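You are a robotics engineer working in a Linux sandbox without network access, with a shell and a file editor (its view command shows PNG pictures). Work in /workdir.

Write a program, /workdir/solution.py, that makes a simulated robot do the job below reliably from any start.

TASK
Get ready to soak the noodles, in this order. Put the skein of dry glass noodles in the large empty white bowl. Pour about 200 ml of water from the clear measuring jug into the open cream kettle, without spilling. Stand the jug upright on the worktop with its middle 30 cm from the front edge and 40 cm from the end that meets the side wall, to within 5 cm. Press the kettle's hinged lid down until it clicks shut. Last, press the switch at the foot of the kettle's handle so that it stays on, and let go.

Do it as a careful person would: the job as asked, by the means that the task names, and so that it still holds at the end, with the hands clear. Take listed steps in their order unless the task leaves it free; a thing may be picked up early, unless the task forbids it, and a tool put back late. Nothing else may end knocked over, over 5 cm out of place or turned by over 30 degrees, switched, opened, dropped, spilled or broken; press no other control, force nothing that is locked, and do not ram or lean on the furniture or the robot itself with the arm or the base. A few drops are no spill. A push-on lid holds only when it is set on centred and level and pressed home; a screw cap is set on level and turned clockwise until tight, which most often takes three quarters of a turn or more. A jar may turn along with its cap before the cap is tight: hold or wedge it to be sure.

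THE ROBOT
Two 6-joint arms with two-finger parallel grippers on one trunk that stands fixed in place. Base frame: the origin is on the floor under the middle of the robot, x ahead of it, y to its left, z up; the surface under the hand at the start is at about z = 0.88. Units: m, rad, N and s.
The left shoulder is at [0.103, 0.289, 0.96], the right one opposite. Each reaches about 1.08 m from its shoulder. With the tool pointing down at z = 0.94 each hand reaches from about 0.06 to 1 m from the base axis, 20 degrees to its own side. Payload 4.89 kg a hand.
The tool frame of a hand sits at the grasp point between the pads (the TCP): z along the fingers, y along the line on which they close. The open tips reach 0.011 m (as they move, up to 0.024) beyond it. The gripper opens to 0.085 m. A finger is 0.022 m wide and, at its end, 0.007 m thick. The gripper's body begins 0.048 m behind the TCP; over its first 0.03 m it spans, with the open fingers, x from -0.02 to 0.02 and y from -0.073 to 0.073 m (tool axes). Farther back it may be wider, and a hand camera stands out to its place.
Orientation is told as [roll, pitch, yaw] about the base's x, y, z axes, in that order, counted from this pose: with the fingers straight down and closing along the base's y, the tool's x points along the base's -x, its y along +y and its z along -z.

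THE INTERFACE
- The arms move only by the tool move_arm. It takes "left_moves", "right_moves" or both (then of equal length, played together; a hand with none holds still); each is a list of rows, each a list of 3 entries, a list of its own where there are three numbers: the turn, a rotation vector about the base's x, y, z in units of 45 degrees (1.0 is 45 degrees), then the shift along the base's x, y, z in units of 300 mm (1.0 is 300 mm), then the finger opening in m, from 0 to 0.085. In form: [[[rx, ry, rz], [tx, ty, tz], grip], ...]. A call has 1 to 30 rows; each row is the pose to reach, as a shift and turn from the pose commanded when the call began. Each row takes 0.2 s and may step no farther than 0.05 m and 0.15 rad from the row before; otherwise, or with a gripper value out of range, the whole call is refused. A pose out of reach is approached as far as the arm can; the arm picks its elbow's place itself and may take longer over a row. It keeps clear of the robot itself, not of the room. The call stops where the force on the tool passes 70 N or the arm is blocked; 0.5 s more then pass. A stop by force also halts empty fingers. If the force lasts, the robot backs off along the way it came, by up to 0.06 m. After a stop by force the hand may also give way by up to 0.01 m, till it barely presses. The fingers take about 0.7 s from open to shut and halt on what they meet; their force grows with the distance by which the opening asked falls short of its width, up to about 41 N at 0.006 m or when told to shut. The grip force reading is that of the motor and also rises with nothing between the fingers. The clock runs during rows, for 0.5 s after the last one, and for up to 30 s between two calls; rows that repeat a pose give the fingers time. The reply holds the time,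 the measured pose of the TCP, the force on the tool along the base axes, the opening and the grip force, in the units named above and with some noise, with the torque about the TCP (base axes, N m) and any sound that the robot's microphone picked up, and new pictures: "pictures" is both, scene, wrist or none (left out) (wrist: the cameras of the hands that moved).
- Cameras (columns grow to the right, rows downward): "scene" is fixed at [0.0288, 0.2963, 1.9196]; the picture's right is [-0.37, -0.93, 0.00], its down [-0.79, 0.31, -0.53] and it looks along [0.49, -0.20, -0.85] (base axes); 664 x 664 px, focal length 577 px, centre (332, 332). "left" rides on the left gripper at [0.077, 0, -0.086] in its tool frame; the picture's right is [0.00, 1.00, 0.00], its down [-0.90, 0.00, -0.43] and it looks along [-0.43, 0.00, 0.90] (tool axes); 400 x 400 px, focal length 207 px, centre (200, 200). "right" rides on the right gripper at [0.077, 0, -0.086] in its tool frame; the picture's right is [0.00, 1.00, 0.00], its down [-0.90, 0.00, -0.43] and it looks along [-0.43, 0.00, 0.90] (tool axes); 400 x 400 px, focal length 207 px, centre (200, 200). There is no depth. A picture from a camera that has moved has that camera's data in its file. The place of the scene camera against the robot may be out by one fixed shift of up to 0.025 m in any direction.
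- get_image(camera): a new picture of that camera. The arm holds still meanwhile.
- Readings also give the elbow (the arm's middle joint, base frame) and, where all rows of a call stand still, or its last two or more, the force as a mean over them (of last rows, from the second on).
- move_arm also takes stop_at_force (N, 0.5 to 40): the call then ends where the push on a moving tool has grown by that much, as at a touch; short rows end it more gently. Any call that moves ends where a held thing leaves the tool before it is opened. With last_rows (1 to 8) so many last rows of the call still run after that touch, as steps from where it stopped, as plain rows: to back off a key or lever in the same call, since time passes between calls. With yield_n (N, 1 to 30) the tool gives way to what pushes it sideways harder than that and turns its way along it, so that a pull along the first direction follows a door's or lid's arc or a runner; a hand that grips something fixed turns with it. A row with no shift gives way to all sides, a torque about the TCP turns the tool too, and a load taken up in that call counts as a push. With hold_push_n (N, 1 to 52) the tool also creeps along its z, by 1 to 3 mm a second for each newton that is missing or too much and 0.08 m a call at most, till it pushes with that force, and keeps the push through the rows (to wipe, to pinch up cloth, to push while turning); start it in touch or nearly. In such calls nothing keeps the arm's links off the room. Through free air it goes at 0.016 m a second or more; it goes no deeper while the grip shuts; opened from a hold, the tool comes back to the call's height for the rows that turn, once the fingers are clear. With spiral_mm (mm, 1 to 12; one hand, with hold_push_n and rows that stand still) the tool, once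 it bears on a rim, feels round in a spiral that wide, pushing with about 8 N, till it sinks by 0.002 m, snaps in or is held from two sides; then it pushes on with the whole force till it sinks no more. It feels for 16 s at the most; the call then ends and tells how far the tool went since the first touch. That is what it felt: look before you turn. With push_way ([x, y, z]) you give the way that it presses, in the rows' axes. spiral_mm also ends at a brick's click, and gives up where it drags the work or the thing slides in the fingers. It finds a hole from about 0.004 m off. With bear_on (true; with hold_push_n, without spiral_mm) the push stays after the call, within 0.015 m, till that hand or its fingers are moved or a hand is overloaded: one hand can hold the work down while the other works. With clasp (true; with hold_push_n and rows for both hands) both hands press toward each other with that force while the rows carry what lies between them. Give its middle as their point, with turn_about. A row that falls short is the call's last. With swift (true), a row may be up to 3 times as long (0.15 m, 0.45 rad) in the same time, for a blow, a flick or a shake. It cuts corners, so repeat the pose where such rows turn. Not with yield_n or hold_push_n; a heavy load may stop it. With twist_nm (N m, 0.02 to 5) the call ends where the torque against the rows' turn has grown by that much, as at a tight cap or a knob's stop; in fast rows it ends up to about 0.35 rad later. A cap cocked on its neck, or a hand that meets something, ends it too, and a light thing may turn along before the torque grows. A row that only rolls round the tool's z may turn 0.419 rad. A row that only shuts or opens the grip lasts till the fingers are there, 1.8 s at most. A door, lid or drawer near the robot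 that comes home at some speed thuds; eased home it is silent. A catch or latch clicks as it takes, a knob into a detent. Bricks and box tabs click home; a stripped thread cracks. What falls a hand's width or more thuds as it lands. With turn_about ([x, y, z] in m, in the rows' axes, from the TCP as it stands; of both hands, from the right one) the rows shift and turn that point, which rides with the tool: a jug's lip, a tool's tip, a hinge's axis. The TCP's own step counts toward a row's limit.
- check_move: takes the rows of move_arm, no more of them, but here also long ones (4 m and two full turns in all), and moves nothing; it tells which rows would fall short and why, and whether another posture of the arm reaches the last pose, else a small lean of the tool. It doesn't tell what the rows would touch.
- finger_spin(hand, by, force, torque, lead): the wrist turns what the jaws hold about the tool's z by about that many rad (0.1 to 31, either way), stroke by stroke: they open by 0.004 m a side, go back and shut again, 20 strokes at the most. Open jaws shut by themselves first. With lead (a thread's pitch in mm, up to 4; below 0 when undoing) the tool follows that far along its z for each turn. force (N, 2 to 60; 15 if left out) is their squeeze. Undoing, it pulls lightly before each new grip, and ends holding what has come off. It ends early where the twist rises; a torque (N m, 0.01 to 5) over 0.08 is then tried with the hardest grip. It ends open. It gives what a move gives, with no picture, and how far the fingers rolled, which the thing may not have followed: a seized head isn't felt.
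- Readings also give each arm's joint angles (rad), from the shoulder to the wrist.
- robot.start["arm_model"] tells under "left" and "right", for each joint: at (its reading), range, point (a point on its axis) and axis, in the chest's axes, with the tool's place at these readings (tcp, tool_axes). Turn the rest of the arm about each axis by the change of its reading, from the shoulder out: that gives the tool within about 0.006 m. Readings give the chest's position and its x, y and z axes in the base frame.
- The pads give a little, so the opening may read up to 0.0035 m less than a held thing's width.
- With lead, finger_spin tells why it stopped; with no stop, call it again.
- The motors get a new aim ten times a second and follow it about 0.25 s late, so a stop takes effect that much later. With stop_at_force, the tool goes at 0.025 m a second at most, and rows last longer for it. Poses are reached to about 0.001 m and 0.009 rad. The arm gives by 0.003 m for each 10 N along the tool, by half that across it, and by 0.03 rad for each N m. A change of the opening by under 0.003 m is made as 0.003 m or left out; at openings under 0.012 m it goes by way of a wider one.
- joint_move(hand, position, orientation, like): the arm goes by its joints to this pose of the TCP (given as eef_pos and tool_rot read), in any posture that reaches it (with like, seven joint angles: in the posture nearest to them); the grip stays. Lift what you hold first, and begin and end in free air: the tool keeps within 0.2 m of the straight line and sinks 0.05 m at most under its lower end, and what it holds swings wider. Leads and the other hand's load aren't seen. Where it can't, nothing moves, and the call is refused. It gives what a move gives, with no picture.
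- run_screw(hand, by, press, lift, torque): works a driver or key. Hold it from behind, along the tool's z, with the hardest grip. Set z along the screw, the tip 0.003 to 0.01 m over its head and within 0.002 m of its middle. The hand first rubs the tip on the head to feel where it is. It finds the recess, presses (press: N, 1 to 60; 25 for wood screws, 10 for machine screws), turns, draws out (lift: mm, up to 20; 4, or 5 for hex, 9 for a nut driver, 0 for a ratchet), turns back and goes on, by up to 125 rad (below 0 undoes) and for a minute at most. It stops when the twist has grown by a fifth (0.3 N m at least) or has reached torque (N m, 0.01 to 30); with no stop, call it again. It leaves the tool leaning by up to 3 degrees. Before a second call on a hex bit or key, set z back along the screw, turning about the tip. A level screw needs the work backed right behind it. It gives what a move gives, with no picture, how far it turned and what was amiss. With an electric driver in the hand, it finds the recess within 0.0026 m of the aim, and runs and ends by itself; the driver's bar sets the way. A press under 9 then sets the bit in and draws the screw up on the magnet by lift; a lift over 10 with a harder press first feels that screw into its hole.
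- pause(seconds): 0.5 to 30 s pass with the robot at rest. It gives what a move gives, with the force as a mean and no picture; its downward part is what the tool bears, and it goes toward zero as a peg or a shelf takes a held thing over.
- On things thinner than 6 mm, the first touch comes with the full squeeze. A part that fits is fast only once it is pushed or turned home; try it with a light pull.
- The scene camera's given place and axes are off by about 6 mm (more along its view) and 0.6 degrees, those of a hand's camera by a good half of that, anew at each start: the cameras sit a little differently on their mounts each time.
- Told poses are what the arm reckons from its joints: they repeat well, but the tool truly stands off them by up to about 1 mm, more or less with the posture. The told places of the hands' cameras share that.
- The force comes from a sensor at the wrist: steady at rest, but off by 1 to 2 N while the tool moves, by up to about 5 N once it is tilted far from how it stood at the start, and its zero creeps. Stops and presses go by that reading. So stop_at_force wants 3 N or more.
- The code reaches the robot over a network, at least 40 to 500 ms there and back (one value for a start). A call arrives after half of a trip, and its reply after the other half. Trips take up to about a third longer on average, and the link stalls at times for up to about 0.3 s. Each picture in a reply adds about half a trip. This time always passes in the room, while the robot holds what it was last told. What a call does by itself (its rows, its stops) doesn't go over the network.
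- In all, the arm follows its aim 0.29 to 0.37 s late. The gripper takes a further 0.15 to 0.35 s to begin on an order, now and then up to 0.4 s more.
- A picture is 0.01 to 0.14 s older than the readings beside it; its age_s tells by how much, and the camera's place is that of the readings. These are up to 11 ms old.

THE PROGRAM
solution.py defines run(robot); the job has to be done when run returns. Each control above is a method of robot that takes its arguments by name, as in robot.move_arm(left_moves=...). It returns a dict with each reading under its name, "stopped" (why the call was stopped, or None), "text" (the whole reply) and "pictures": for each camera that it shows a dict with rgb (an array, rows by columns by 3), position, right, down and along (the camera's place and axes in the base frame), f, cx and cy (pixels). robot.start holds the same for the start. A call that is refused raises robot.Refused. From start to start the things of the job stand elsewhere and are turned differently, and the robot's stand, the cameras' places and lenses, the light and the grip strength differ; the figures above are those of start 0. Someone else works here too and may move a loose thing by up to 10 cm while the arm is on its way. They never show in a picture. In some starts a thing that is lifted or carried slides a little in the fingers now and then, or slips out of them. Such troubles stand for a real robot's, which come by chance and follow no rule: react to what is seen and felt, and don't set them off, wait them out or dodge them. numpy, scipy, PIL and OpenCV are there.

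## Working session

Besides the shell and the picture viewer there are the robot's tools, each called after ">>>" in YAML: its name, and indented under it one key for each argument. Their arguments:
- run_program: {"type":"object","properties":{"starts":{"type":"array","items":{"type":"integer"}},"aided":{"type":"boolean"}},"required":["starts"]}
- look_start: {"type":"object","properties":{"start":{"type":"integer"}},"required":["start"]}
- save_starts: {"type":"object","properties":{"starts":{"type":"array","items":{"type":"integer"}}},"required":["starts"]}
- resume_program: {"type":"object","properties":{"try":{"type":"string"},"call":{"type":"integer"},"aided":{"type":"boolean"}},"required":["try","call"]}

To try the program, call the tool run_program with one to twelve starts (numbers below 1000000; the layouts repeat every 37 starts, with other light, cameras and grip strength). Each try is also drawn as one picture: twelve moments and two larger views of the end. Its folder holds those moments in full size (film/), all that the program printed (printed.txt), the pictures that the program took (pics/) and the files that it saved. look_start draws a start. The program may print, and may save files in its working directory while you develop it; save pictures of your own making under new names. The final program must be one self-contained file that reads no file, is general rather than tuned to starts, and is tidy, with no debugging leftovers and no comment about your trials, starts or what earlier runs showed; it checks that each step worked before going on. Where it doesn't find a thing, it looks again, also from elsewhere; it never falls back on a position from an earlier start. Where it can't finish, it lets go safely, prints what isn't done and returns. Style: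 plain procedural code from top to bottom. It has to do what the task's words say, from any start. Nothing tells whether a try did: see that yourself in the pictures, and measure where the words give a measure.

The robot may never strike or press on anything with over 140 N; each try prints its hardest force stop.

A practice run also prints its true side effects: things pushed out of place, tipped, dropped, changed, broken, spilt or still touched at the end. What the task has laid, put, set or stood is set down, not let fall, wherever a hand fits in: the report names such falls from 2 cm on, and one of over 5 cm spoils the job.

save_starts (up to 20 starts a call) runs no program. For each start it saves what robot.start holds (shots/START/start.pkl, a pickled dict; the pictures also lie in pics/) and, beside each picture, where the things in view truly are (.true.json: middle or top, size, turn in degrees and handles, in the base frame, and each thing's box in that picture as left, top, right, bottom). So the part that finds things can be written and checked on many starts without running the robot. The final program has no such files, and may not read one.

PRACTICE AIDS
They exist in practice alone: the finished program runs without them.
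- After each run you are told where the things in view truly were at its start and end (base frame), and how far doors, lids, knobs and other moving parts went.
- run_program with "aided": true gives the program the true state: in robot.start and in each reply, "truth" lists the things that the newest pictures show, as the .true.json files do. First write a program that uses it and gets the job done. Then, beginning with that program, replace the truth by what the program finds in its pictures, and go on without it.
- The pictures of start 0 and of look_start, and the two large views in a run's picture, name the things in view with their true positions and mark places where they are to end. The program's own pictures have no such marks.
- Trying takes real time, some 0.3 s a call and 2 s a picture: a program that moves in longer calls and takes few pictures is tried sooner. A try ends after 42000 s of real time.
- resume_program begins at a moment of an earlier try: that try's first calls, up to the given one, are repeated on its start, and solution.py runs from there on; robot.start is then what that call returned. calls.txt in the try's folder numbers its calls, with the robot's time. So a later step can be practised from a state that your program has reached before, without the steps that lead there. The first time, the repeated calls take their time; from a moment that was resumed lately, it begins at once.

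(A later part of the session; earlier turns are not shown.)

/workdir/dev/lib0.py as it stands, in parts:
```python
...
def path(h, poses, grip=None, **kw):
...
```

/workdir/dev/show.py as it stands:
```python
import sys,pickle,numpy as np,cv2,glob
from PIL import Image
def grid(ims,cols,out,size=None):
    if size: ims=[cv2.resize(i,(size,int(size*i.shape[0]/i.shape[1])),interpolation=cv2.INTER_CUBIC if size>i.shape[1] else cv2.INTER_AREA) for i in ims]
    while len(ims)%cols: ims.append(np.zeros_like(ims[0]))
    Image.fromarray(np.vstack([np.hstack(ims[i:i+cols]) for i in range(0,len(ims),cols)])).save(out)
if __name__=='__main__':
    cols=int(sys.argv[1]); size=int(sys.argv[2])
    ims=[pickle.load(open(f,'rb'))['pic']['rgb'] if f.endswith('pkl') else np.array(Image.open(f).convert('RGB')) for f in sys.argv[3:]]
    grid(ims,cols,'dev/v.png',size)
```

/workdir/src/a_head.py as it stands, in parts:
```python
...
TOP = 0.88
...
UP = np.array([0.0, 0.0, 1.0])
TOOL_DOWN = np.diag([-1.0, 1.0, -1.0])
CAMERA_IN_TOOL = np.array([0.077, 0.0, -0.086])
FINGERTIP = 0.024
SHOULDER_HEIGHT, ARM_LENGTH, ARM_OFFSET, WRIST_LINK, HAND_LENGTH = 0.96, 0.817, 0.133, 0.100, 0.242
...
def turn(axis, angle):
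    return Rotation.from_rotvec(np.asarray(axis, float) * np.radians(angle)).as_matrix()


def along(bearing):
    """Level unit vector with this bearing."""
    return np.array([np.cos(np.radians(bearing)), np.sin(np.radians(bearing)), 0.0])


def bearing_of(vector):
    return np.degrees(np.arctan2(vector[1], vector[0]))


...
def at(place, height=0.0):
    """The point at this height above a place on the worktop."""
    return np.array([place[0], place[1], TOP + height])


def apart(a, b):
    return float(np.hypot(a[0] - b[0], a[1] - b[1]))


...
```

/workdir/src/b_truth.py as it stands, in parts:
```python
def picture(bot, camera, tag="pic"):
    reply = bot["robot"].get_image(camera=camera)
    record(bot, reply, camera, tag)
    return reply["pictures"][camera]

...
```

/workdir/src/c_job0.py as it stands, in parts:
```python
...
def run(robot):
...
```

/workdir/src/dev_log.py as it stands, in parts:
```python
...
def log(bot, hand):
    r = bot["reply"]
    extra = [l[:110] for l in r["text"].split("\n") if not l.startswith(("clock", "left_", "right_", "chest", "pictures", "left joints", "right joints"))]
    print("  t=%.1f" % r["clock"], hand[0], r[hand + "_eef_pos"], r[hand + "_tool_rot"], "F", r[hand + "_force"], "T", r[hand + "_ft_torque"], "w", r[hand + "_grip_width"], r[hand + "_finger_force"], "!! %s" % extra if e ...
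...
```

View /workdir/dev/v.png

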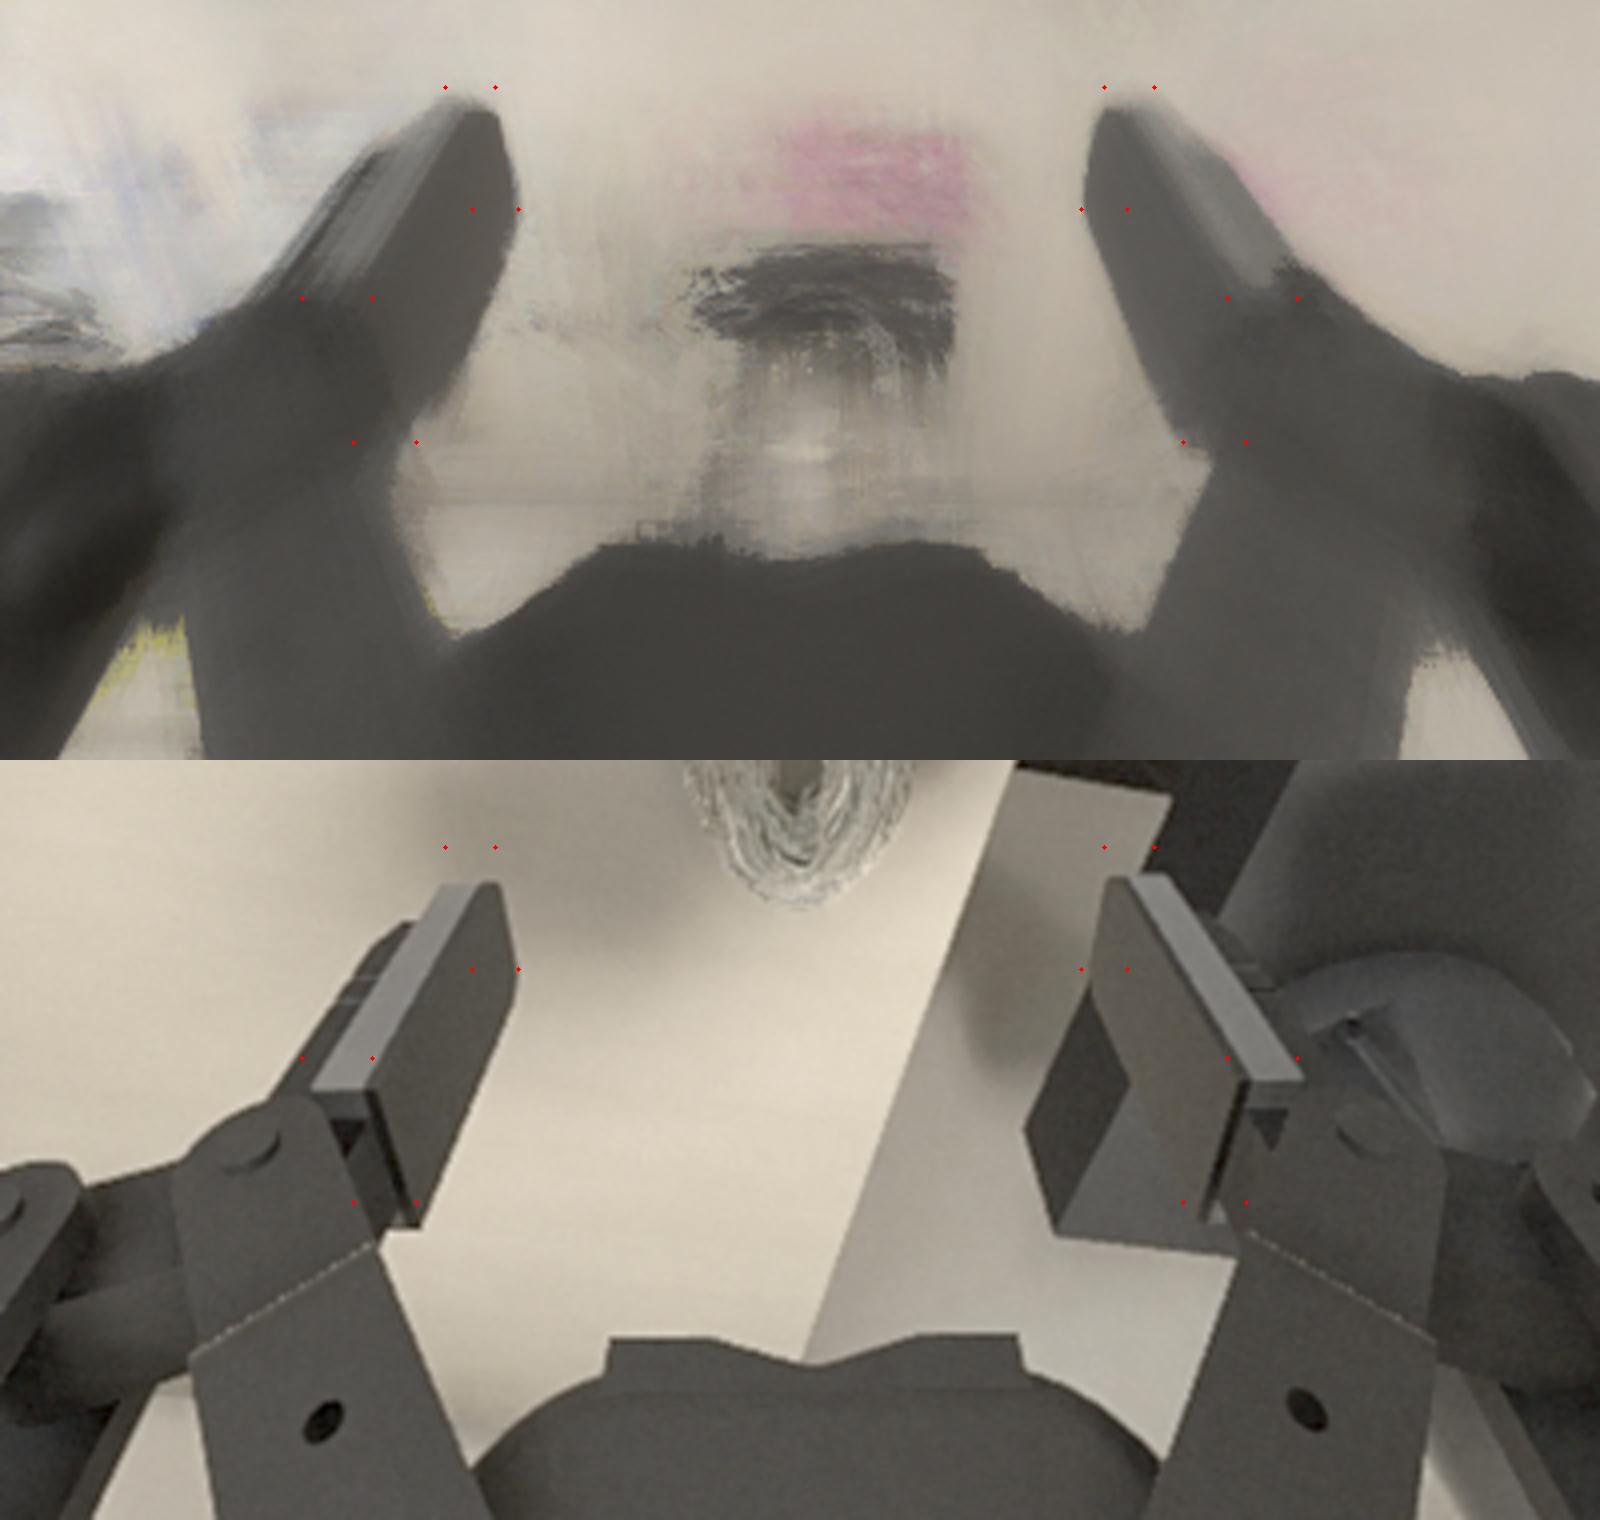

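```bash
cd /workdir; cat > src/b_see.py <<'E'

# ---------------------------------------------------------------- pictures

def study(picture, mount=(0.0, 0.0, 0.0, 0.0), grip=0.085):
    """A hand camera's picture with its edge maps; mount is the camera's shift and roll on its seat."""
    axes = np.column_stack([picture["right"], picture["down"], picture["along"]])
    light = np.log(picture["rgb"].astype(np.float32) + 12.0)
    smooth = cv2.GaussianBlur(light, (0, 0), 0.9)
    across, down = (cv2.Scharr(smooth, cv2.CV_32F, x, 1 - x) / 32 for x in (1, 0))
    energy = (across ** 2 + down ** 2).mean(axis=2)
    floor = 3 * np.percentile(energy[:220], 30) + 1e-5
    # Edge directions as doubled angles: both sides of a thin line agree and a jumble cancels out.
    edges = np.dstack([(across ** 2 - down ** 2).mean(axis=2), 2 * (across * down).mean(axis=2)])
    edges /= (cv2.GaussianBlur(energy, (0, 0), 2.5) + floor)[..., None]
    row, column = np.indices(energy.shape)
    aside = np.abs(column - picture["cx"]) - 900 * grip
    fingers = (row > 218 + 0.7 * np.maximum(0, aside - 25)) & (aside > -14 + 0.3 * np.clip(row - 262, 0, 50))
    return {"eye": np.array(picture["position"]) + axes @ mount[:3], "axes": axes @ turn(UP, mount[3]),
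            "f": picture["f"], "centre": np.array([picture["cx"], picture["cy"]]) - 0.5,
            "rgb": picture["rgb"], "light": smooth, "energy": energy / floor,
            "seen": (~fingers & (row < 335)).astype(np.float32),
            "edges": {blur: cv2.GaussianBlur(edges, (0, 0), blur) for blur in (0.3, 1.2, 2.5)}}


def pixels(view, points):
    local = (points - view["eye"]).astype(np.float32) @ view["axes"].astype(np.float32)
    return view["f"] * local[..., :2] / np.maximum(local[..., 2:], 1e-3) + view["centre"].astype(np.float32)


def sample(image, where):
    """Values of an image at pixel places (candidates by points by 2); zero off the image."""
    where = np.clip(where, -9, 999).astype(np.float32)
    return np.concatenate([cv2.remap(image, where[i:i + 30000], None, cv2.INTER_LINEAR)
                           for i in range(0, len(where), 30000)])


def ring(radius, height, count=32, first=0.0, last=360.0, narrow=1.0):
    """Strokes (middle and a point just ahead) along a level circle or oval."""
    angles = np.radians(first + (last - first) * (np.arange(count) + 0.5) / count)[:, None] + [0.0, 0.01]
    return np.stack([radius * np.cos(angles), narrow * radius * np.sin(angles), height + 0 * angles], axis=-1)


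def line(start, end, count=8):
    """Strokes along a straight line."""
    shares = ((np.arange(count) + 0.5) / count)[:, None] + [0.0, 0.01]
    return np.asarray(start, float) + shares[..., None] * (np.asarray(end, float) - start)


def set_out(points, spots):
    """Points of a thing's own frame, for the thing standing at each of the spots (x, y, yaw)."""
    spots = np.asarray(spots, np.float32).reshape((len(spots),) + (1,) * (points.ndim - 1) + (-1,))
    cos, sin = np.cos(np.radians(spots[..., 2])), np.sin(np.radians(spots[..., 2]))
    x, y, z = np.moveaxis(points.astype(np.float32), -1, 0)
    return np.stack([spots[..., 0] + cos * x - sin * y, spots[..., 1] + sin * x + cos * y,
                     TOP + z + 0 * cos], axis=-1)


def agreement(view, strokes, blur):
    """For each candidate's strokes: the picture's edge strength along them, and the share in sight."""
    ends = pixels(view, strokes)
    way = ends[:, :, 1] - ends[:, :, 0]
    edges, seen = sample(view["edges"][blur], ends[:, :, 0]), sample(view["seen"], ends[:, :, 0])
    x, y = way[..., 0], way[..., 1]
    fit = (edges[..., 0] * (y * y - x * x) - edges[..., 1] * 2 * x * y) / (x * x + y * y + 1e-12)
    return (fit * seen).mean(axis=1), seen.mean(axis=1)


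def lattice(*ranges):
    return np.stack(np.meshgrid(*ranges, indexing="ij"), axis=-1).reshape(-1, len(ranges))


def home_in(score, guess, steps):
    """Climb score(candidates, blur) from a guess, on ever finer grids and ever sharper edges."""
    best = np.array(guess, float)
    offsets = lattice(*[np.arange(-2, 3) * step if step else [0.0] for step in steps])
    for scale, blur in ((1.0, 2.5), (0.5, 1.2), (0.25, 1.2), (0.12, 0.3), (0.05, 0.3)):
        merits = score(best + scale * offsets, blur)
        best = best + scale * offsets[np.argmax(merits)]
    return best, float(merits.max())
E
cat > dev/lib.py <<'E'
import sys,pickle,glob,os,numpy as np,cv2,time
sys.path.insert(0,'/workdir/dev')
from show import grid
def load(*names):
    g={}
    exec(''.join(open('/workdir/src/'+n+'.py').read() for n in names),g)
    return g
STARTS=[s for s in range(37) if s not in (13,20)]
def start(s):
    st=pickle.load(open(f'/workdir/shots/{s}/start.pkl','rb'))
    import json
    tr={}
    for f in glob.glob(f'/workdir/shots/{s}/pics/*.true.json'):
        tr.update({t['name']:t for t in json.load(open(f))['things']})
    return st,tr
def rec(f):
    f=f[:-4]
    d=pickle.load(open(f+'.pkl','rb')); d['pic']['rgb']=cv2.imread(f+'.png')[...,::-1].copy(); return d
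def U(a): return np.array([np.cos(np.radians(a)),np.sin(np.radians(a))])
def true(tr,n):
    t=tr[{'skein':'skein of dry glass noodles','bowl':'soaking bowl','jug':'measuring jug','kettle':'kettle'}[n]]
    off={'jug':0.0145,'kettle':0.0315}.get(n,0)
    return np.r_[np.array(t['centre'][:2])-off*U(t['yaw']),t['yaw']]
def draw(g,view,strokes,k=3,box=None,col=(255,0,0),gamma=1.0,im=None):
    if im is None:
        im=cv2.resize((255*(view['rgb']/255.)**gamma).astype(np.uint8),None,fx=k,fy=k,interpolation=cv2.INTER_CUBIC)
    if strokes is not None:
        s=np.asarray(strokes).reshape(-1,2,3)
        for p in g['pixels'](view,s[:,0]):
            if abs(p).max()<2000: cv2.circle(im,(int(round(((p[0]+0.5)*k-0.5)*8)),int(round(((p[1]+0.5)*k-0.5)*8))),8,col,-1,cv2.LINE_AA,3)
    if box is not None: im=im[box[1]*k:box[3]*k,box[0]*k:box[2]*k]
    return im
E
cat > dev/t3.py <<'E'
from lib import *
g=load('a_head','b_see'); globals().update({k:v for k,v in g.items() if not k.startswith('__')})
C=CAMERA_IN_TOOL; al=np.array([-0.43,0,0.903]); al/=np.linalg.norm(al); ri=np.array([0,1.,0]); dn=np.cross(al,ri)
A=np.column_stack([ri,dn,al])
def back(u,v,axis,val):
    d=A@np.array([(u-200)/207,(v-200)/207,1]); return C+d*(val-C[axis])/d[axis]
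# pixels from the 4x zoom of the start-36 picture
def P(x,y): return x/4,210+(y-760)/4
pads=np.concatenate([line([x0,s*y0,z0],[x1,s*y1,z1],n) for s in (-1,1) for (x0,y0,z0,x1,y1,z1,n) in [
 (0.011,.0426,.011,-0.011,.0426,.011,8),(-0.011,.0426,.011,-0.011,.0426,-.026,12),(0.011,.0426,.011,0.011,.0496,.011,4),(0.011,.0496,.011,0.011,.0496,.002,3),
 (0.011,.0426,-.026,0.011,.0496,-.026,3)]])
d=rec('runs/010_start36/v07_skeinlow.png')
pic=dict(d['pic'],position=C,right=ri,down=dn,along=al)
v=study(pic); v['seen'][:]=1
def score(c,blur):
    loc=(pads-C)@A
    loc=loc[None]-c[:,None,None,:3]
    a=np.radians(c[:,3])[:,None,None]
    loc=np.stack([np.cos(a)*loc[...,0]+np.sin(a)*loc[...,1],-np.sin(a)*loc[...,0]+np.cos(a)*loc[...,1],loc[...,2]],-1)
    return agreement(v,loc@A.T+C,blur)[0]
c=lattice(*[np.arange(-.008,.0081,.001)]*2,np.arange(-.008,.0081,.002),[0]); c=c[np.argmax(score(c,1.2))]
m,s=home_in(score,c,[.0008,.0008,.0015,.4]); print(m,s)
v2=study(pic,m)
grid([draw(g,v2,pads,4,(0,210,400,400),gamma=.6)],1,'dev/v.png')
def back2(u,vv,axis,val):
    d=v2['axes']@np.array([(u-200)/207,(vv-200)/207,1]); return np.round(v2['eye']+d*(val-v2['eye'][axis])/d[axis],4)
for n,xy in dict(pl=(611,1339),pl2=(712,1339),pv=(815,1366),pr2=(920,1334),pr=(1017,1334),sl=(604,1372),sr=(1024,1368),arcL=(530,1408),arcL2=(475,1465),arcR=(1100,1402),arcR2=(1155,1460)).items(): print(n,back2(*P(*xy),2,-0.048),back2(*P(*xy),0,0.02))
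for n,xy in dict(l1=(379,1247),l2=(470,1468),r1=(1235,1258),r2=(1160,1460),hl=(323,1421),hr=(1308,1410)).items(): print(n,back2(*P(*xy),0,0.0195),back2(*P(*xy),0,0.0135))
E
python3 dev/t3.py
```

```text
[-1.60e-04 -2.44e-03  5.75e-04  4.92e-01] 1.6975129842758179
pl [ 0.0099 -0.0148 -0.048 ] [ 0.02   -0.0127 -0.0533]
pl2 [ 0.0098 -0.0072 -0.048 ] [ 0.02   -0.0062 -0.0534]
pv [ 0.0061  0.0006 -0.048 ] [ 0.02    0.0004 -0.0549]
pr2 [ 0.0102  0.0085 -0.048 ] [ 0.02    0.0073 -0.0532]
pr [ 0.0101  0.0158 -0.048 ] [ 0.02    0.0135 -0.0532]
sl [ 0.0055 -0.0159 -0.048 ] [ 0.02   -0.0128 -0.0552]
sr [ 0.0056  0.0168 -0.048 ] [ 0.02    0.0135 -0.0552]
arcL [ 0.0005 -0.0224 -0.048 ] [ 0.02   -0.0168 -0.0571]
arcL2 [-0.0083 -0.0283 -0.048 ] [ 0.02   -0.0192 -0.0598]
arcR [ 0.0007  0.0235 -0.048 ] [ 0.02    0.0176 -0.057 ]
arcR2 [-0.0084  0.0295 -0.048 ] [ 0.02    0.0199 -0.0599]
l1 [ 0.0195 -0.0307 -0.0469] [ 0.0135 -0.0338 -0.0431]
l2 [ 0.0195 -0.0196 -0.0597] [ 0.0135 -0.0216 -0.0572]
r1 [ 0.0195  0.0301 -0.0482] [ 0.0135  0.0332 -0.0446]
r2 [ 0.0195  0.0203 -0.0596] [ 0.0135  0.0224 -0.0571]
hl [ 0.0195 -0.0293 -0.0574] [ 0.0135 -0.0323 -0.0547]
hr [ 0.0195  0.0302 -0.0573] [ 0.0135  0.0333 -0.0545]
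```

View /workdir/dev/v.png

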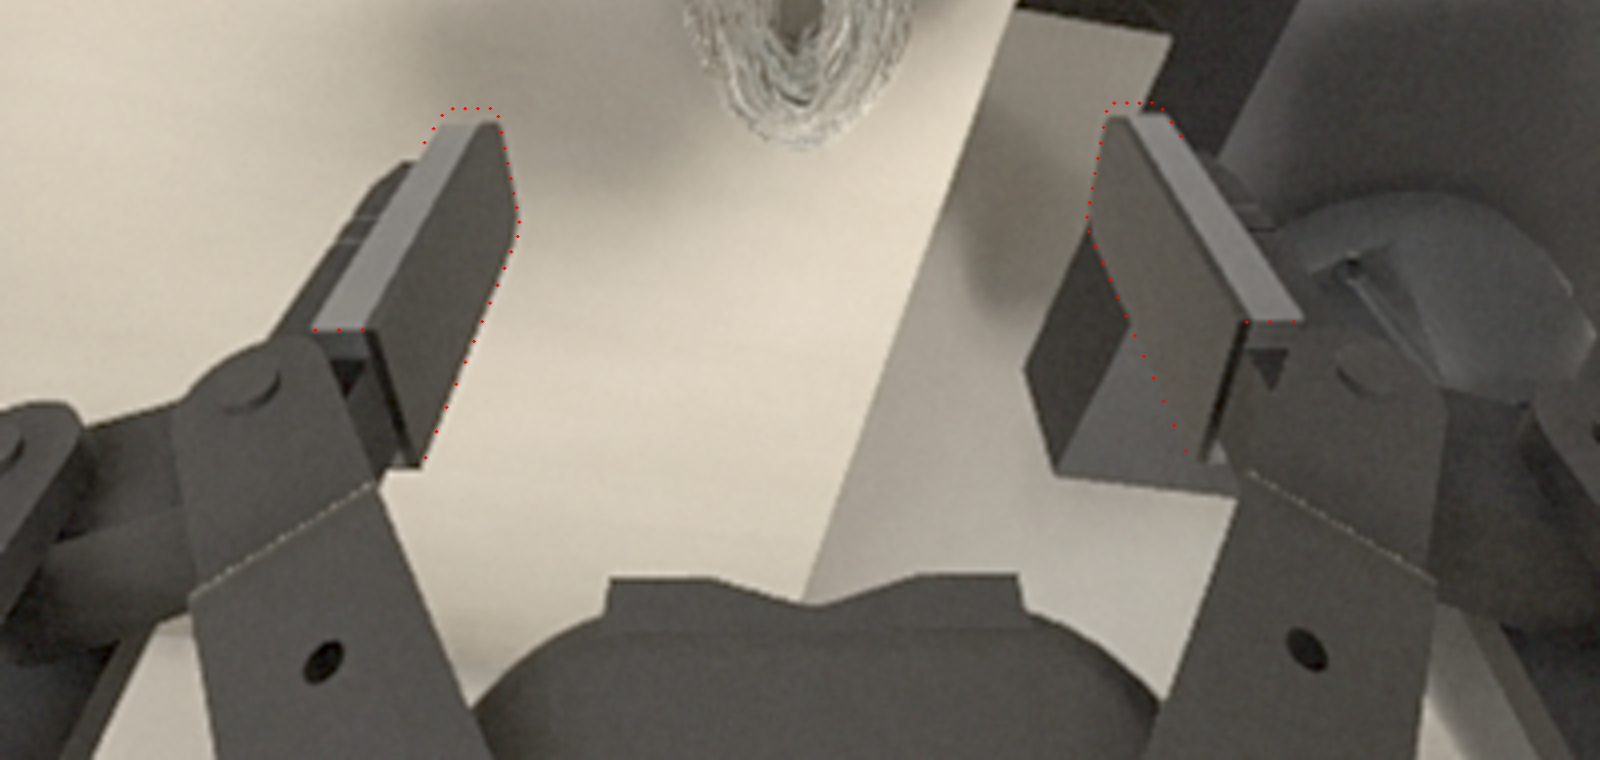

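```bash
cd /workdir; cat > dev/t4.py <<'E'
from lib import *
g=load('a_head','b_see'); globals().update({k:v for k,v in g.items() if not k.startswith('__')})
C=CAMERA_IN_TOOL; al=np.array([-0.43,0,0.903]); al/=np.linalg.norm(al); ri=np.array([0,1.,0]); dn=np.cross(al,ri)
A=np.column_stack([ri,dn,al])
V=np.array([(0.009,.0496,.001),(0.009,.0496,.010),(0.009,.0426,.010),(-0.0115,.0426,.010),(-0.0115,.0426,-.026),
 (0.0195,0.0304,-0.0476),(0.0195,0.020,-0.0597),
 (0.0099,0.0153,-0.048),(0.0099,0.0078,-0.048),(0.0061,0,-0.048),(0.0055,0.0163,-0.048),(0.0006,0.023,-0.048),(-0.0083,0.029,-0.048)])
SEG=[(0,1,3),(1,2,5),(2,3,7),(3,4,10),(5,6,8),(7,8,6),(8,9,5),(10,11,4),(11,12,4)]
def model(V): return np.concatenate([line(V[a]*[1,s,1],V[b]*[1,s,1],n) for s in (-1,1) for a,b,n in SEG])
def moved(strokes,c):
    loc=((strokes-C)@A)[None]-c[:,None,None,:3]
    a=np.radians(c[:,3])[:,None,None]
    loc=np.stack([np.cos(a)*loc[...,0]+np.sin(a)*loc[...,1],-np.sin(a)*loc[...,0]+np.cos(a)*loc[...,1],loc[...,2]],-1)
    return loc@A.T+C
views=[]
for s in STARTS:
    st,tr=start(s)
    for h in ('left','right'):
        v=study(dict(st['pictures'][h],position=C,right=ri,down=dn,along=al)); v['seen'][:]=1
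        views.append({k:v[k] for k in('eye','axes','f','centre','seen','edges')})
G=lattice(*[np.arange(-.008,.0081,.001)]*2,np.arange(-.008,.0081,.002),[0])
M=None
for it in range(4):
    S=model(V); res=[]
    for i,v in enumerate(views):
        sc=lambda c,b: agreement(v,moved(S,c),b)[0]
        c=G[np.argmax(sc(G,2.5))]
        res.append(home_in(sc,c,[.0008,.0008,.0012,.3]))
    M=np.array([r[0] for r in res]); sc=np.array([r[1] for r in res])
    print(it,'mean',M.mean(0).round(4),'sd',M.std(0).round(4),sc.mean(),sc.min())
    if it==3: break
    m=M.mean(0); m[[0,3]]=0; V=V-A@m[:3]; M=M-m
    for rep in range(2):
      for k in range(len(V)):
        best=None
        for dx in np.arange(-2,3)*0.0003:
          for dy in (np.arange(-2,3)*0.0002 if V[k,1]>0.001 else [0]):
            W=V.copy(); W[k]+=dn*dx+ri*dy
            S=np.concatenate([line(W[a]*[1,s,1],W[b]*[1,s,1],n) for s in (-1,1) for a,b,n in SEG if k in(a,b)])
            t=sum(agreement(v,moved(S,M[i:i+1]),0.3)[0][0] for i,v in enumerate(views[::1]))-1e4*(dx*dx+dy*dy)*100
            if best is None or t>best[0]: best=t,W
        V=best[1]
print(np.round(V,4).tolist())
pickle.dump((V,M),open('dev/mounts.pkl','wb'))
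print(np.c_[M[:,:3]*1000,M[:,3],sc].round(1)[:20])
E
time python3 dev/t4.py
```

```text
0 mean [0.0005 0.0007 0.001  0.0087] sd [0.0019 0.002  0.0035 0.2862] 2.033632547514779 1.4683629274368286
1 mean [ 0.0005 -0.     -0.      0.0039] sd [0.0019 0.002  0.0035 0.2772] 2.2303441064698357 1.7954237461090088
2 mean [0.0005 0.     0.     0.0025] sd [0.0019 0.002  0.0035 0.2733] 2.243062320777348 1.8008806705474854
3 mean [ 0.0005 -0.     -0.      0.0039] sd [0.0019 0.002  0.0035 0.2787] 2.245847828047616 1.8162394762039185
[[0.012, 0.0488, 0.0013], [0.0101, 0.05, 0.0094], [0.0101, 0.042, 0.0094], [-0.0096, 0.0424, 0.0098], [-0.0099, 0.0424, -0.0263], [0.0198, 0.03, -0.0486], [0.0206, 0.02, -0.0603], [0.011, 0.0149, -0.0486], [0.011, 0.008, -0.0486], [0.0072, 0.0, -0.0486], [0.006, 0.0177, -0.0488], [0.0017, 0.0226, -0.0486], [-0.0051, 0.027, -0.0475]]
[[-0.4  2.8  8.7  0.4  1.9]
 [ 2.3 -1.8  4.2 -0.1  2. ]
 [-1.5  3.3 -2.3 -0.1  1.9]
 [-0.1 -1.7 -3.5  0.1  2.5]
 [-0.6  4.3 -0.2 -0.   2.2]
 [ 3.6 -0.6 -1.  -0.1  2.3]
 [-1.9 -1.   1.8  0.1  2. ]
 [ 4.  -2.7 -6.5 -0.6  2.4]
 [ 2.   1.2 -0.4  0.   2.1]
 [ 1.2  0.   0.9 -0.4  2.3]
 [ 1.7  2.2 -3.9 -0.1  2.1]
 [-0.2  0.9 -0.7 -0.2  2.5]
 [-2.8  0.5 -4.8  0.5  2. ]
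 [-1.8  1.1  4.4  0.6  2.2]
 [ 1.6 -0.8  2.  -0.   2.4]
 [ 1.4  0.4  1.  -0.1  2.5]
 [ 1.7 -0.7 -2.9 -0.1  2.1]
 [ 2.7  1.3  6.7 -0.1  2.2]
 [ 3.  -0.1  3.5 -0.1  2. ]
 [ 2.9 -1.4  1.3 -0.1  2.1]]
real	0m48.222s
user	0m47.274s
sys	0m1.517s
```

```bash
cd /workdir; cat >> src/b_see.py <<'E'


def find_mount(picture):
    """How the hand camera sits on its seat, from where it sees the open fingers and the palm."""
    tilt = np.radians(CAMERA_TILT)
    axes = np.array([[0, -np.cos(tilt), -np.sin(tilt)], [1, 0, 0], [0, -np.sin(tilt), np.cos(tilt)]])
    outline = np.concatenate([line(np.multiply(a, (1, side, 1)), np.multiply(b, (1, side, 1)), 6)
                              for side in (-1, 1) for run in HAND_OUTLINE for a, b in zip(run, run[1:])])
    outline = (outline - CAMERA_IN_TOOL) @ axes
    view = study(dict(picture, position=np.zeros(3), right=(1, 0, 0), down=(0, 1, 0), along=(0, 0, 1)))
    view["seen"][:] = 1.0

    def score(mounts, blur):
        rolls = Rotation.from_rotvec(mounts[:, 3:] * UP, degrees=True).as_matrix()
        return agreement(view, np.einsum("mnsi,mij->mnsj", outline - mounts[:, None, None, :3], rolls), blur)[0]

    span = np.linspace(-0.008, 0.008, 17)
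    mounts = lattice(span, span, 1.5 * span[::2], [0.0])
    mount, merit = home_in(score, mounts[np.argmax(score(mounts, 2.5))], (0.0008, 0.0008, 0.0012, 0.3))
    return mount if merit > 1.2 else np.zeros(4)
E
python3 - <<'E'
import re
s=open('/workdir/src/a_head.py').read()
s=s.replace('''CAMERA_IN_TOOL = np.array([0.077, 0.0, -0.086])
''','''CAMERA_IN_TOOL, CAMERA_TILT = np.array([0.077, 0.0, -0.086]), 25.46
# Half of the open hand's outline as its camera sees it: pad, finger link and palm (tool frame).
HAND_OUTLINE = [
    [(0.0101, 0.0500, 0.0094), (0.0101, 0.0420, 0.0094), (-0.0096, 0.0424, 0.0098),
     (-0.0098, 0.0424, -0.0080), (-0.0099, 0.0424, -0.0263)],
    [(0.0198, 0.0300, -0.0486), (0.0206, 0.0200, -0.0603)],
    [(0.0110, 0.0149, -0.0486), (0.0110, 0.0080, -0.0486), (0.0072, 0.0, -0.0486)],
    [(0.0060, 0.0177, -0.0488), (0.0017, 0.0226, -0.0486), (-0.0051, 0.0270, -0.0475)]]
''')
open('/workdir/src/a_head.py','w').write(s)
E
cat > dev/t5.py <<'E'
from lib import *
g=load('a_head','b_see'); globals().update({k:v for k,v in g.items() if not k.startswith('__')})
MO={}; E0=[];E1=[]
for s in STARTS:
    st,tr=start(s)
    for h in ('left','right'):
        MO[s,h]=find_mount(st['pictures'][h])
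    b=true(tr,'bowl'); k=true(tr,'kettle')
    for m,E in ((np.zeros(4),E0),(MO[s,'right'],E1)):
        v=study(st['pictures']['right'],m)
        def sc(c,blur):
            S=ring(1,0,48)[None]*c[:,2,None,None,None]+np.c_[c[:,:2],np.full(len(c),0.965)][:,None,None]
            return agreement(v,S,blur)[0]
        c,q=home_in(sc,[b[0],b[1],0.094],[.003,.003,.002])
        def se(c,blur):
            S=line([0,-.3,0],[0,.3,0],40); return agreement(v,set_out(S,np.c_[c[:,0],np.full(len(c),v['eye'][1]),c[:,1]]),blur)[0]
        e,q2=home_in(se,[k[0]-0.664,0],[.004,.5])
        E.append([c[0]-b[0],c[1]-b[1],c[2],e[0]-k[0],e[1]/1000,q/1000])
pickle.dump(MO,open('dev/mo.pkl','wb'))
M=np.array(list(MO.values())); print(M.mean(0),M.std(0)); print(np.abs(M-pickle.load(open('dev/mounts.pkl','rb'))[1]).max(0))
for E in (E0,E1): E=np.array(E)*1000; print(np.median(E,0).round(2),E.std(0).round(2))
E
time python3 dev/t5.py
```

```text
[4.77828571e-04 1.44000000e-05 1.08000000e-05 4.75714286e-03] [0.00190987 0.00200149 0.00350114 0.27667626]
[2.96e-04 2.00e-04 3.44e-04 2.40e-01]
[-1.350e+00  3.600e-01  9.420e+01 -6.652e+02  3.000e-02  2.350e+00] [3.13 3.13 1.06 3.37 0.22 0.36]
[-3.900e-01  3.600e-01  9.468e+01 -6.652e+02  6.000e-02  2.360e+00] [2.01 1.44 0.84 1.92 0.21 0.36]
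real	0m12.583s
user	0m12.482s
sys	0m0.351s
```

```bash
cd /workdir; cat >> dev/lib.py <<'E'
MO=pickle.load(open('/workdir/dev/mo.pkl','rb')) if os.path.exists('/workdir/dev/mo.pkl') else {}
def recview(g,f):
    import re
    s=int(re.search(r'start(\d+)',f).group(1))
    d=pickle.load(open(f[:-4]+'.pkl','rb'))
    if 'rgb' not in d['pic']: d['pic']['rgb']=cv2.imread(f[:-4]+'.png')[...,::-1].copy()
    cam=d.get('camera','left')
    if (s,cam) not in MO:
        f0=sorted(glob.glob(os.path.dirname(f)+'/v0[12]_start.png'))[0 if cam=='left' else 1]
        MO[s,cam]=g['find_mount'](rec(f0)['pic'])
    tr=d['truth']
    if isinstance(tr,dict) and 'things' in tr: tr=tr['things']
    if isinstance(tr,list): tr={x['name']:x for x in tr}
    return g['study'](d['pic'],MO[s,cam],d['read'][cam+'_grip_width']),tr,d
E
cat > dev/t6.py <<'E'
from lib import *
g=load('a_head','b_see'); globals().update({k:v for k,v in g.items() if not k.startswith('__')})
def flanks(view,place,low,high,n=10):
    out=[]
    for side in (-1,1):
        ends=[]
        d=view['eye']-at(place); slope=(high[0]-low[0])/(high[1]-low[1])
        r_eye=low[0]+slope*(d[2]-low[1])
        a=bearing_of(d)+side*np.degrees(np.arccos(np.clip(r_eye/np.hypot(*d[:2]),-1,1)))
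        out.append(line(at(place,low[1])+low[0]*along(a),at(place,high[1])+high[0]*along(a),n))
    return np.concatenate(out)
ims=[]
fs=['runs/010_start36/v15_jugtop.png','runs/010_start36/v18_levelbefore.png','runs/010_start36/v19_levelbeforelow.png','runs/010_start36/v30_levelafter.png','runs/010_start36/v31_levelafterlow.png','runs/010_start36/v32_jugtop.png']
for f in fs:
    v,tr,d=recview(g,f); j=true(tr,'jug')
    lv=0.0345 if f<'runs/010_start36/v20' else 0.012
    S=np.concatenate([ring(.05,0),ring(.06,.145,32,-150,150),ring(.0485+.07*lv,lv)]+[line(np.multiply(a,(1,s,1)),np.multiply(b,(1,s,1)),5) for s in(-1,1) for a,b in [((-.052,.03,.145),(-.072,0,.141)),((.06,.011,.137),(.085,.011,.137)),((.1,.011,.115),(.1,.011,.03)),((.088,.011,.115),(.088,.011,.03))]])
    S=np.concatenate([set_out(S,[j])[0],flanks(v,j[:2],(.05,0),(.06,.145))])
    c=pixels(v,at(j[:2],0.07)+0.02*along(j[2])).astype(int)
    rgb=v['rgb'].astype(float); v['rgb']=np.clip((rgb-np.median(rgb[c[1]-50:c[1]+50,c[0]-50:c[0]+50]))*2.2+128,0,255).astype(np.uint8)
    ims.append(draw(g,v,S,3,(c[0]-100,c[1]-100,c[0]+100,c[1]+100)))
grid(ims,3,'dev/v.png')
E
python3 dev/t6.py
```

```text
(no output)
```

View /workdir/dev/v.png

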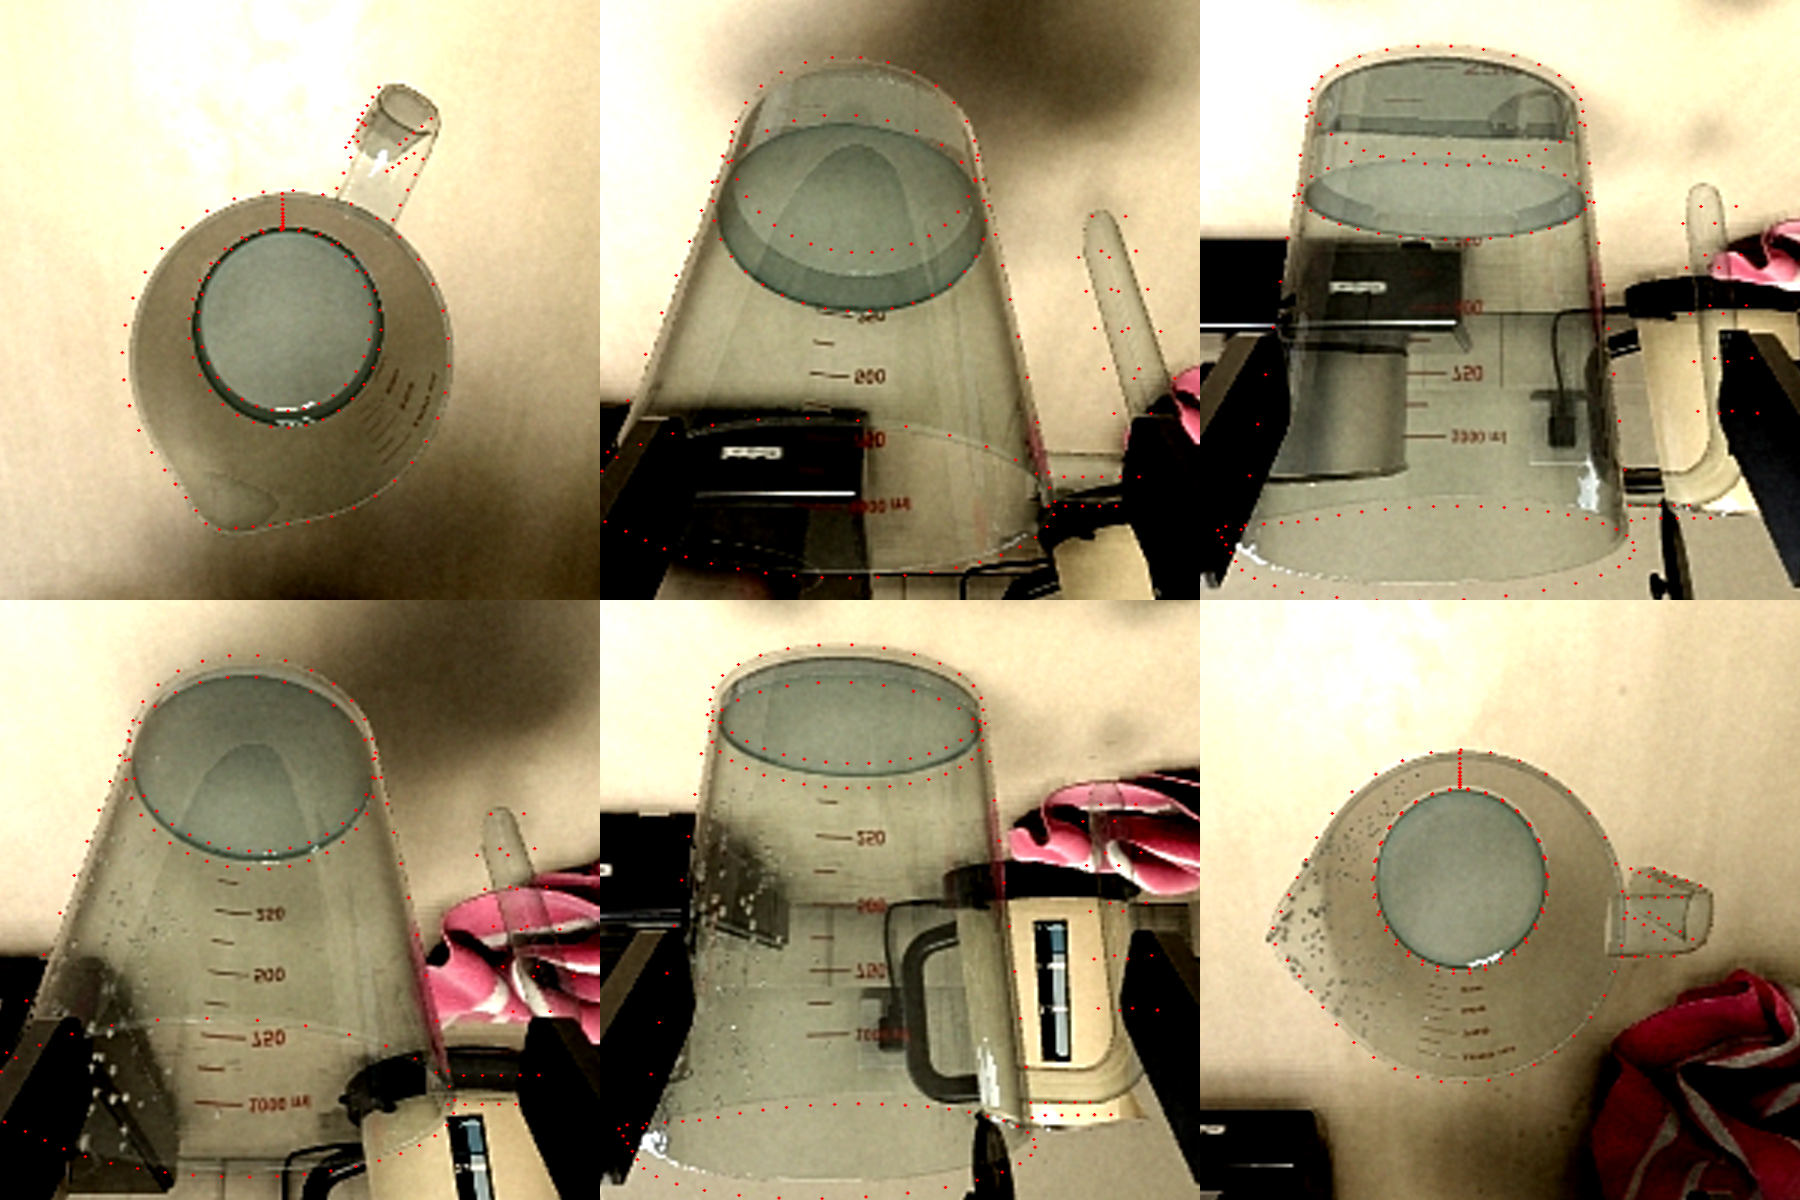

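```bash
cd /workdir; cat > dev/t7.py <<'E'
from lib import *
from scipy import optimize
g=load('a_head','b_see'); globals().update({k:v for k,v in g.items() if not k.startswith('__')})
exec(open('dev/t6.py').read().split('ims=[]')[0].split('\n',2)[2])
fs=sorted(glob.glob('runs/010_*/v*_level*.png')+glob.glob('runs/010_*/v*_jugtop.png'))+['runs/004_start4/%s.pkl'%n for n in('jtop','j1','j2','j3','j4','j5','j6')]
D=[]
for f in fs:
    v,tr,d=recview(g,f); j=true(tr,'jug')
    key=(f.split('/')[1],'after' in f or 'v32' in f)
    D.append([f,v,j,key])
lev={k:0.01 if k[1] else 0.036 for *_,k in D}
P=dict(rf=.0495,zf=0.001,rr=.0592,zr=.143,f0=.05,f1=.0595,w0=.048,ws=.06)
def parts(P,v,j,lv):
    b=bearing_of(v['eye']-at(j[:2]))
    top=apart(v['eye'],j)<0.07
    o={'rim':set_out(ring(P['rr'],P['zr'],48,-140,140),[j])[0],'water':set_out(ring(P['w0']+P['ws']*lv,lv,60),[j])[0]}
    if not top:
        o['foot']=set_out(ring(P['rf'],P['zf'],24,b-70,b+70),[[j[0],j[1],0]])[0]
        o['flank']=flanks(v,j[:2],(P['f0']+(P['f1']-P['f0'])*0.01/0.145,0.01),(P['f0']+(P['f1']-P['f0'])*0.1/0.145,.1),14)
    return o
def sc(P,v,j,lv,blur,which=None):
    o=parts(P,v,j,lv); return sum(agreement(v,s[None],blur)[0][0] for k,s in o.items() if which is None or k in which)
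for it,blur in enumerate((1.2,1.2,0.3,0.3,0.3)):
    for d in D:
        f,v,j,key=d
        r=optimize.minimize(lambda x:-sc(P,v,[j[0]+x[0]/1e3,j[1]+x[1]/1e3,j[2]],lev[key],blur),[0,0],method='Nelder-Mead',options=dict(initial_simplex=[[0,0],[1,0],[0,1]],xatol=.03,fatol=1e-3))
        d[2]=j+np.r_[r.x/1e3,0]
    for k in lev:
        c=lev[k]+np.arange(-3,3.01,.1)/1e3
        lev[k]=c[np.argmax([sum(sc(P,v,j,l,blur,['water']) for f,v,j,key in D if key==k) for l in c])]
    for names,w in ((('rr','zr'),'rim'),(('f0','f1'),'flank'),(('rf',),'foot'),(('w0','ws'),'water')):
        sca=np.array([10 if n=='ws' else 1 for n in names])/1e3
        def F(x):
            Q=dict(P); Q.update({n:P[n]+a for n,a in zip(names,x*sca)}); return -sum(sc(Q,v,j,lev[key],blur,[w]) for f,v,j,key in D)
        r=optimize.minimize(F,np.zeros(len(names)),method='Nelder-Mead',options=dict(initial_simplex=np.r_[np.zeros((1,len(names))),.5*np.eye(len(names))],xatol=.03,fatol=1e-3))
        P.update({n:P[n]+a for n,a in zip(names,r.x*sca)})
    print({k:round(x,4) for k,x in P.items()},{k:round(x,4) for k,x in lev.items()})
for f,v,j,key in D:
    j0=true(recview(g,f)[1],'jug'); c=lev[key]+np.arange(-4,4.01,.1)/1e3
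    # red marks on the far wall
    zs=np.arange(0.005,0.125,0.0002); out=''
    if apart(v['eye'],j)>0.07:
        red=cv2.GaussianBlur(v['light'][...,0]-v['light'][...,1],(0,0),.3)-0.5*v['light'].mean(2)
        pts=np.array([[at(j,z)+(P['f0']+(P['f1']-P['f0'])*z/.145)*along(j[2]-90+a) for a in np.linspace(-3,3,5)] for z in zs])
        pr=sample(red,pixels(v,pts)).mean(1); pr=pr-ndimage.gaussian_filter1d(pr,15)
        from scipy.signal import find_peaks
        pk,_=find_peaks(pr,height=0.025,distance=40); out=np.round(zs[pk]*1000,1)
    print(f[5:],((j-j0)[:2]*1000).round(1),'lev %.1f'%(1000*c[np.argmax([sc(P,v,j,l,.3,['water']) for l in c])]),{k:round(float(agreement(v,s[None],.3)[0][0]),2) for k,s in parts(P,v,j,lev[key]).items()},out)
E
time python3 dev/t7.py
```

```text
{'rf': np.float64(0.0495), 'zf': 0.001, 'rr': np.float64(0.0591), 'zr': np.float64(0.1441), 'f0': np.float64(0.0503), 'f1': np.float64(0.0597), 'w0': np.float64(0.0478), 'ws': np.float64(0.0927)} {('010_start3', False): np.float64(0.039), ('010_start3', True): np.float64(0.0125), ('010_start36', False): np.float64(0.0352), ('010_start36', True): np.float64(0.0071), ('004_start4', False): np.float64(0.0374)}
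{'rf': np.float64(0.0495), 'zf': 0.001, 'rr': np.float64(0.0591), 'zr': np.float64(0.1442), 'f0': np.float64(0.0502), 'f1': np.float64(0.0599), 'w0': np.float64(0.048), 'ws': np.float64(0.0865)} {('010_start3', False): np.float64(0.0398), ('010_start3', True): np.float64(0.0129), ('010_start36', False): np.float64(0.0342), ('010_start36', True): np.float64(0.0062), ('004_start4', False): np.float64(0.0374)}
{'rf': np.float64(0.0494), 'zf': 0.001, 'rr': np.float64(0.0594), 'zr': np.float64(0.1453), 'f0': np.float64(0.0504), 'f1': np.float64(0.0601), 'w0': np.float64(0.0483), 'ws': np.float64(0.0802)} {('010_start3', False): np.float64(0.0395), ('010_start3', True): np.float64(0.0132), ('010_start36', False): np.float64(0.0339), ('010_start36', True): np.float64(0.0064), ('004_start4', False): np.float64(0.0372)}
{'rf': np.float64(0.0493), 'zf': 0.001, 'rr': np.float64(0.0595), 'zr': np.float64(0.1453), 'f0': np.float64(0.0505), 'f1': np.float64(0.0603), 'w0': np.float64(0.0483), 'ws': np.float64(0.0802)} {('010_start3', False): np.float64(0.0395), ('010_start3', True): np.float64(0.013), ('010_start36', False): np.float64(0.0339), ('010_start36', True): np.float64(0.0064), ('004_start4', False): np.float64(0.0373)}
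{'rf': np.float64(0.0493), 'zf': 0.001, 'rr': np.float64(0.0595), 'zr': np.float64(0.1453), 'f0': np.float64(0.0505), 'f1': np.float64(0.0603), 'w0': np.float64(0.0483), 'ws': np.float64(0.0802)} {('010_start3', False): np.float64(0.0397), ('010_start3', True): np.float64(0.0129), ('010_start36', False): np.float64(0.0339), ('010_start36', True): np.float64(0.0064), ('004_start4', False): np.float64(0.0373)}
010_start3/v15_jugtop.png [ 0.3 -0.4] lev 38.3 {'rim': 1.76, 'water': 1.68} 
010_start3/v18_levelbefore.png [ 2.7 -1.6] lev 39.6 {'rim': 0.63, 'water': 1.77, 'foot': 0.88, 'flank': 1.42} [ 95.8 121.2]
010_start3/v19_levelbeforelow.png [ 5.8 -1.3] lev 39.8 {'rim': 0.29, 'water': 1.09, 'foot': 2.2, 'flank': 0.98} [ 43.4  67.2  96.6 121.2]
010_start3/v30_levelafter.png [ 2.3 -0.2] lev 13.0 {'rim': 0.1, 'water': 1.79, 'foot': 0.83, 'flank': 1.24} [ 36.6  67.6  96.4 121.8]
010_start3/v31_levelafterlow.png [ 6.  -0.9] lev 12.9 {'rim': 0.17, 'water': 1.25, 'foot': 1.93, 'flank': 0.93} [ 66.2  80.4 121.4]
010_start3/v32_jugtop.png [ 1.1 -0.8] lev 14.0 {'rim': 1.31, 'water': 1.62} 
010_start36/v15_jugtop.png [0.2 2. ] lev 33.9 {'rim': 1.97, 'water': 1.8} 
010_start36/v18_levelbefore.png [3.  0.1] lev 33.9 {'rim': 0.56, 'water': 2.04, 'foot': 1.02, 'flank': 1.56} [ 35.4  64.2  80.8  93.6 117.6]
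010_start36/v19_levelbeforelow.png [ 3.8 -0.2] lev 33.9 {'rim': -0.05, 'water': 1.32, 'foot': 2.77, 'flank': 1.36} [ 63.4  72.6  93.2 117.8]
010_start36/v30_levelafter.png [2.4 0.5] lev 6.3 {'rim': 0.04, 'water': 2.21, 'foot': 0.7, 'flank': 1.27} [ 33.2  65.   94.4 119.2]
010_start36/v31_levelafterlow.png [3.8 0.7] lev 6.3 {'rim': -0.08, 'water': 1.57, 'foot': 2.6, 'flank': 1.42} [ 34.8  64.2  93.8 117.6]
010_start36/v32_jugtop.png [-0.3  0.8] lev 8.8 {'rim': 1.44, 'water': 1.99} 
004_start4/jtop.pkl [-0.5 -1. ] lev 37.3 {'rim': 1.57, 'water': 1.45} 
004_start4/j1.pkl [-0.4 -0.9] lev 38.6 {'rim': 0.81, 'water': 1.4, 'foot': 1.39, 'flank': 2.16} []
004_start4/j2.pkl [ 1.2 -0.8] lev 36.7 {'rim': 0.76, 'water': 1.48, 'foot': 1.41, 'flank': 1.7} [ 35.   76.6  94.8 108.  120.6]
004_start4/j3.pkl [ 4.2 -0.3] lev 37.4 {'rim': 0.68, 'water': 1.27, 'foot': 2.2, 'flank': 0.83} [ 39.2  64.  121. ]
004_start4/j4.pkl [ 4.4 -1.7] lev 37.4 {'rim': 0.39, 'water': 1.31, 'foot': 2.24, 'flank': 1.18} [ 39.6  65.6  78.4 121. ]
004_start4/j5.pkl [ 2.  -3.3] lev 36.9 {'rim': 0.31, 'water': 1.03, 'foot': 1.42, 'flank': 1.8} [ 64.4  92.6 115.8]
004_start4/j6.pkl [ 0.2 -4.8] lev 37.2 {'rim': 0.32, 'water': 1.64, 'foot': 1.54, 'flank': 2.11} [ 98.  112.6]
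real	0m8.402s
user	0m8.150s
sys	0m0.177s
```

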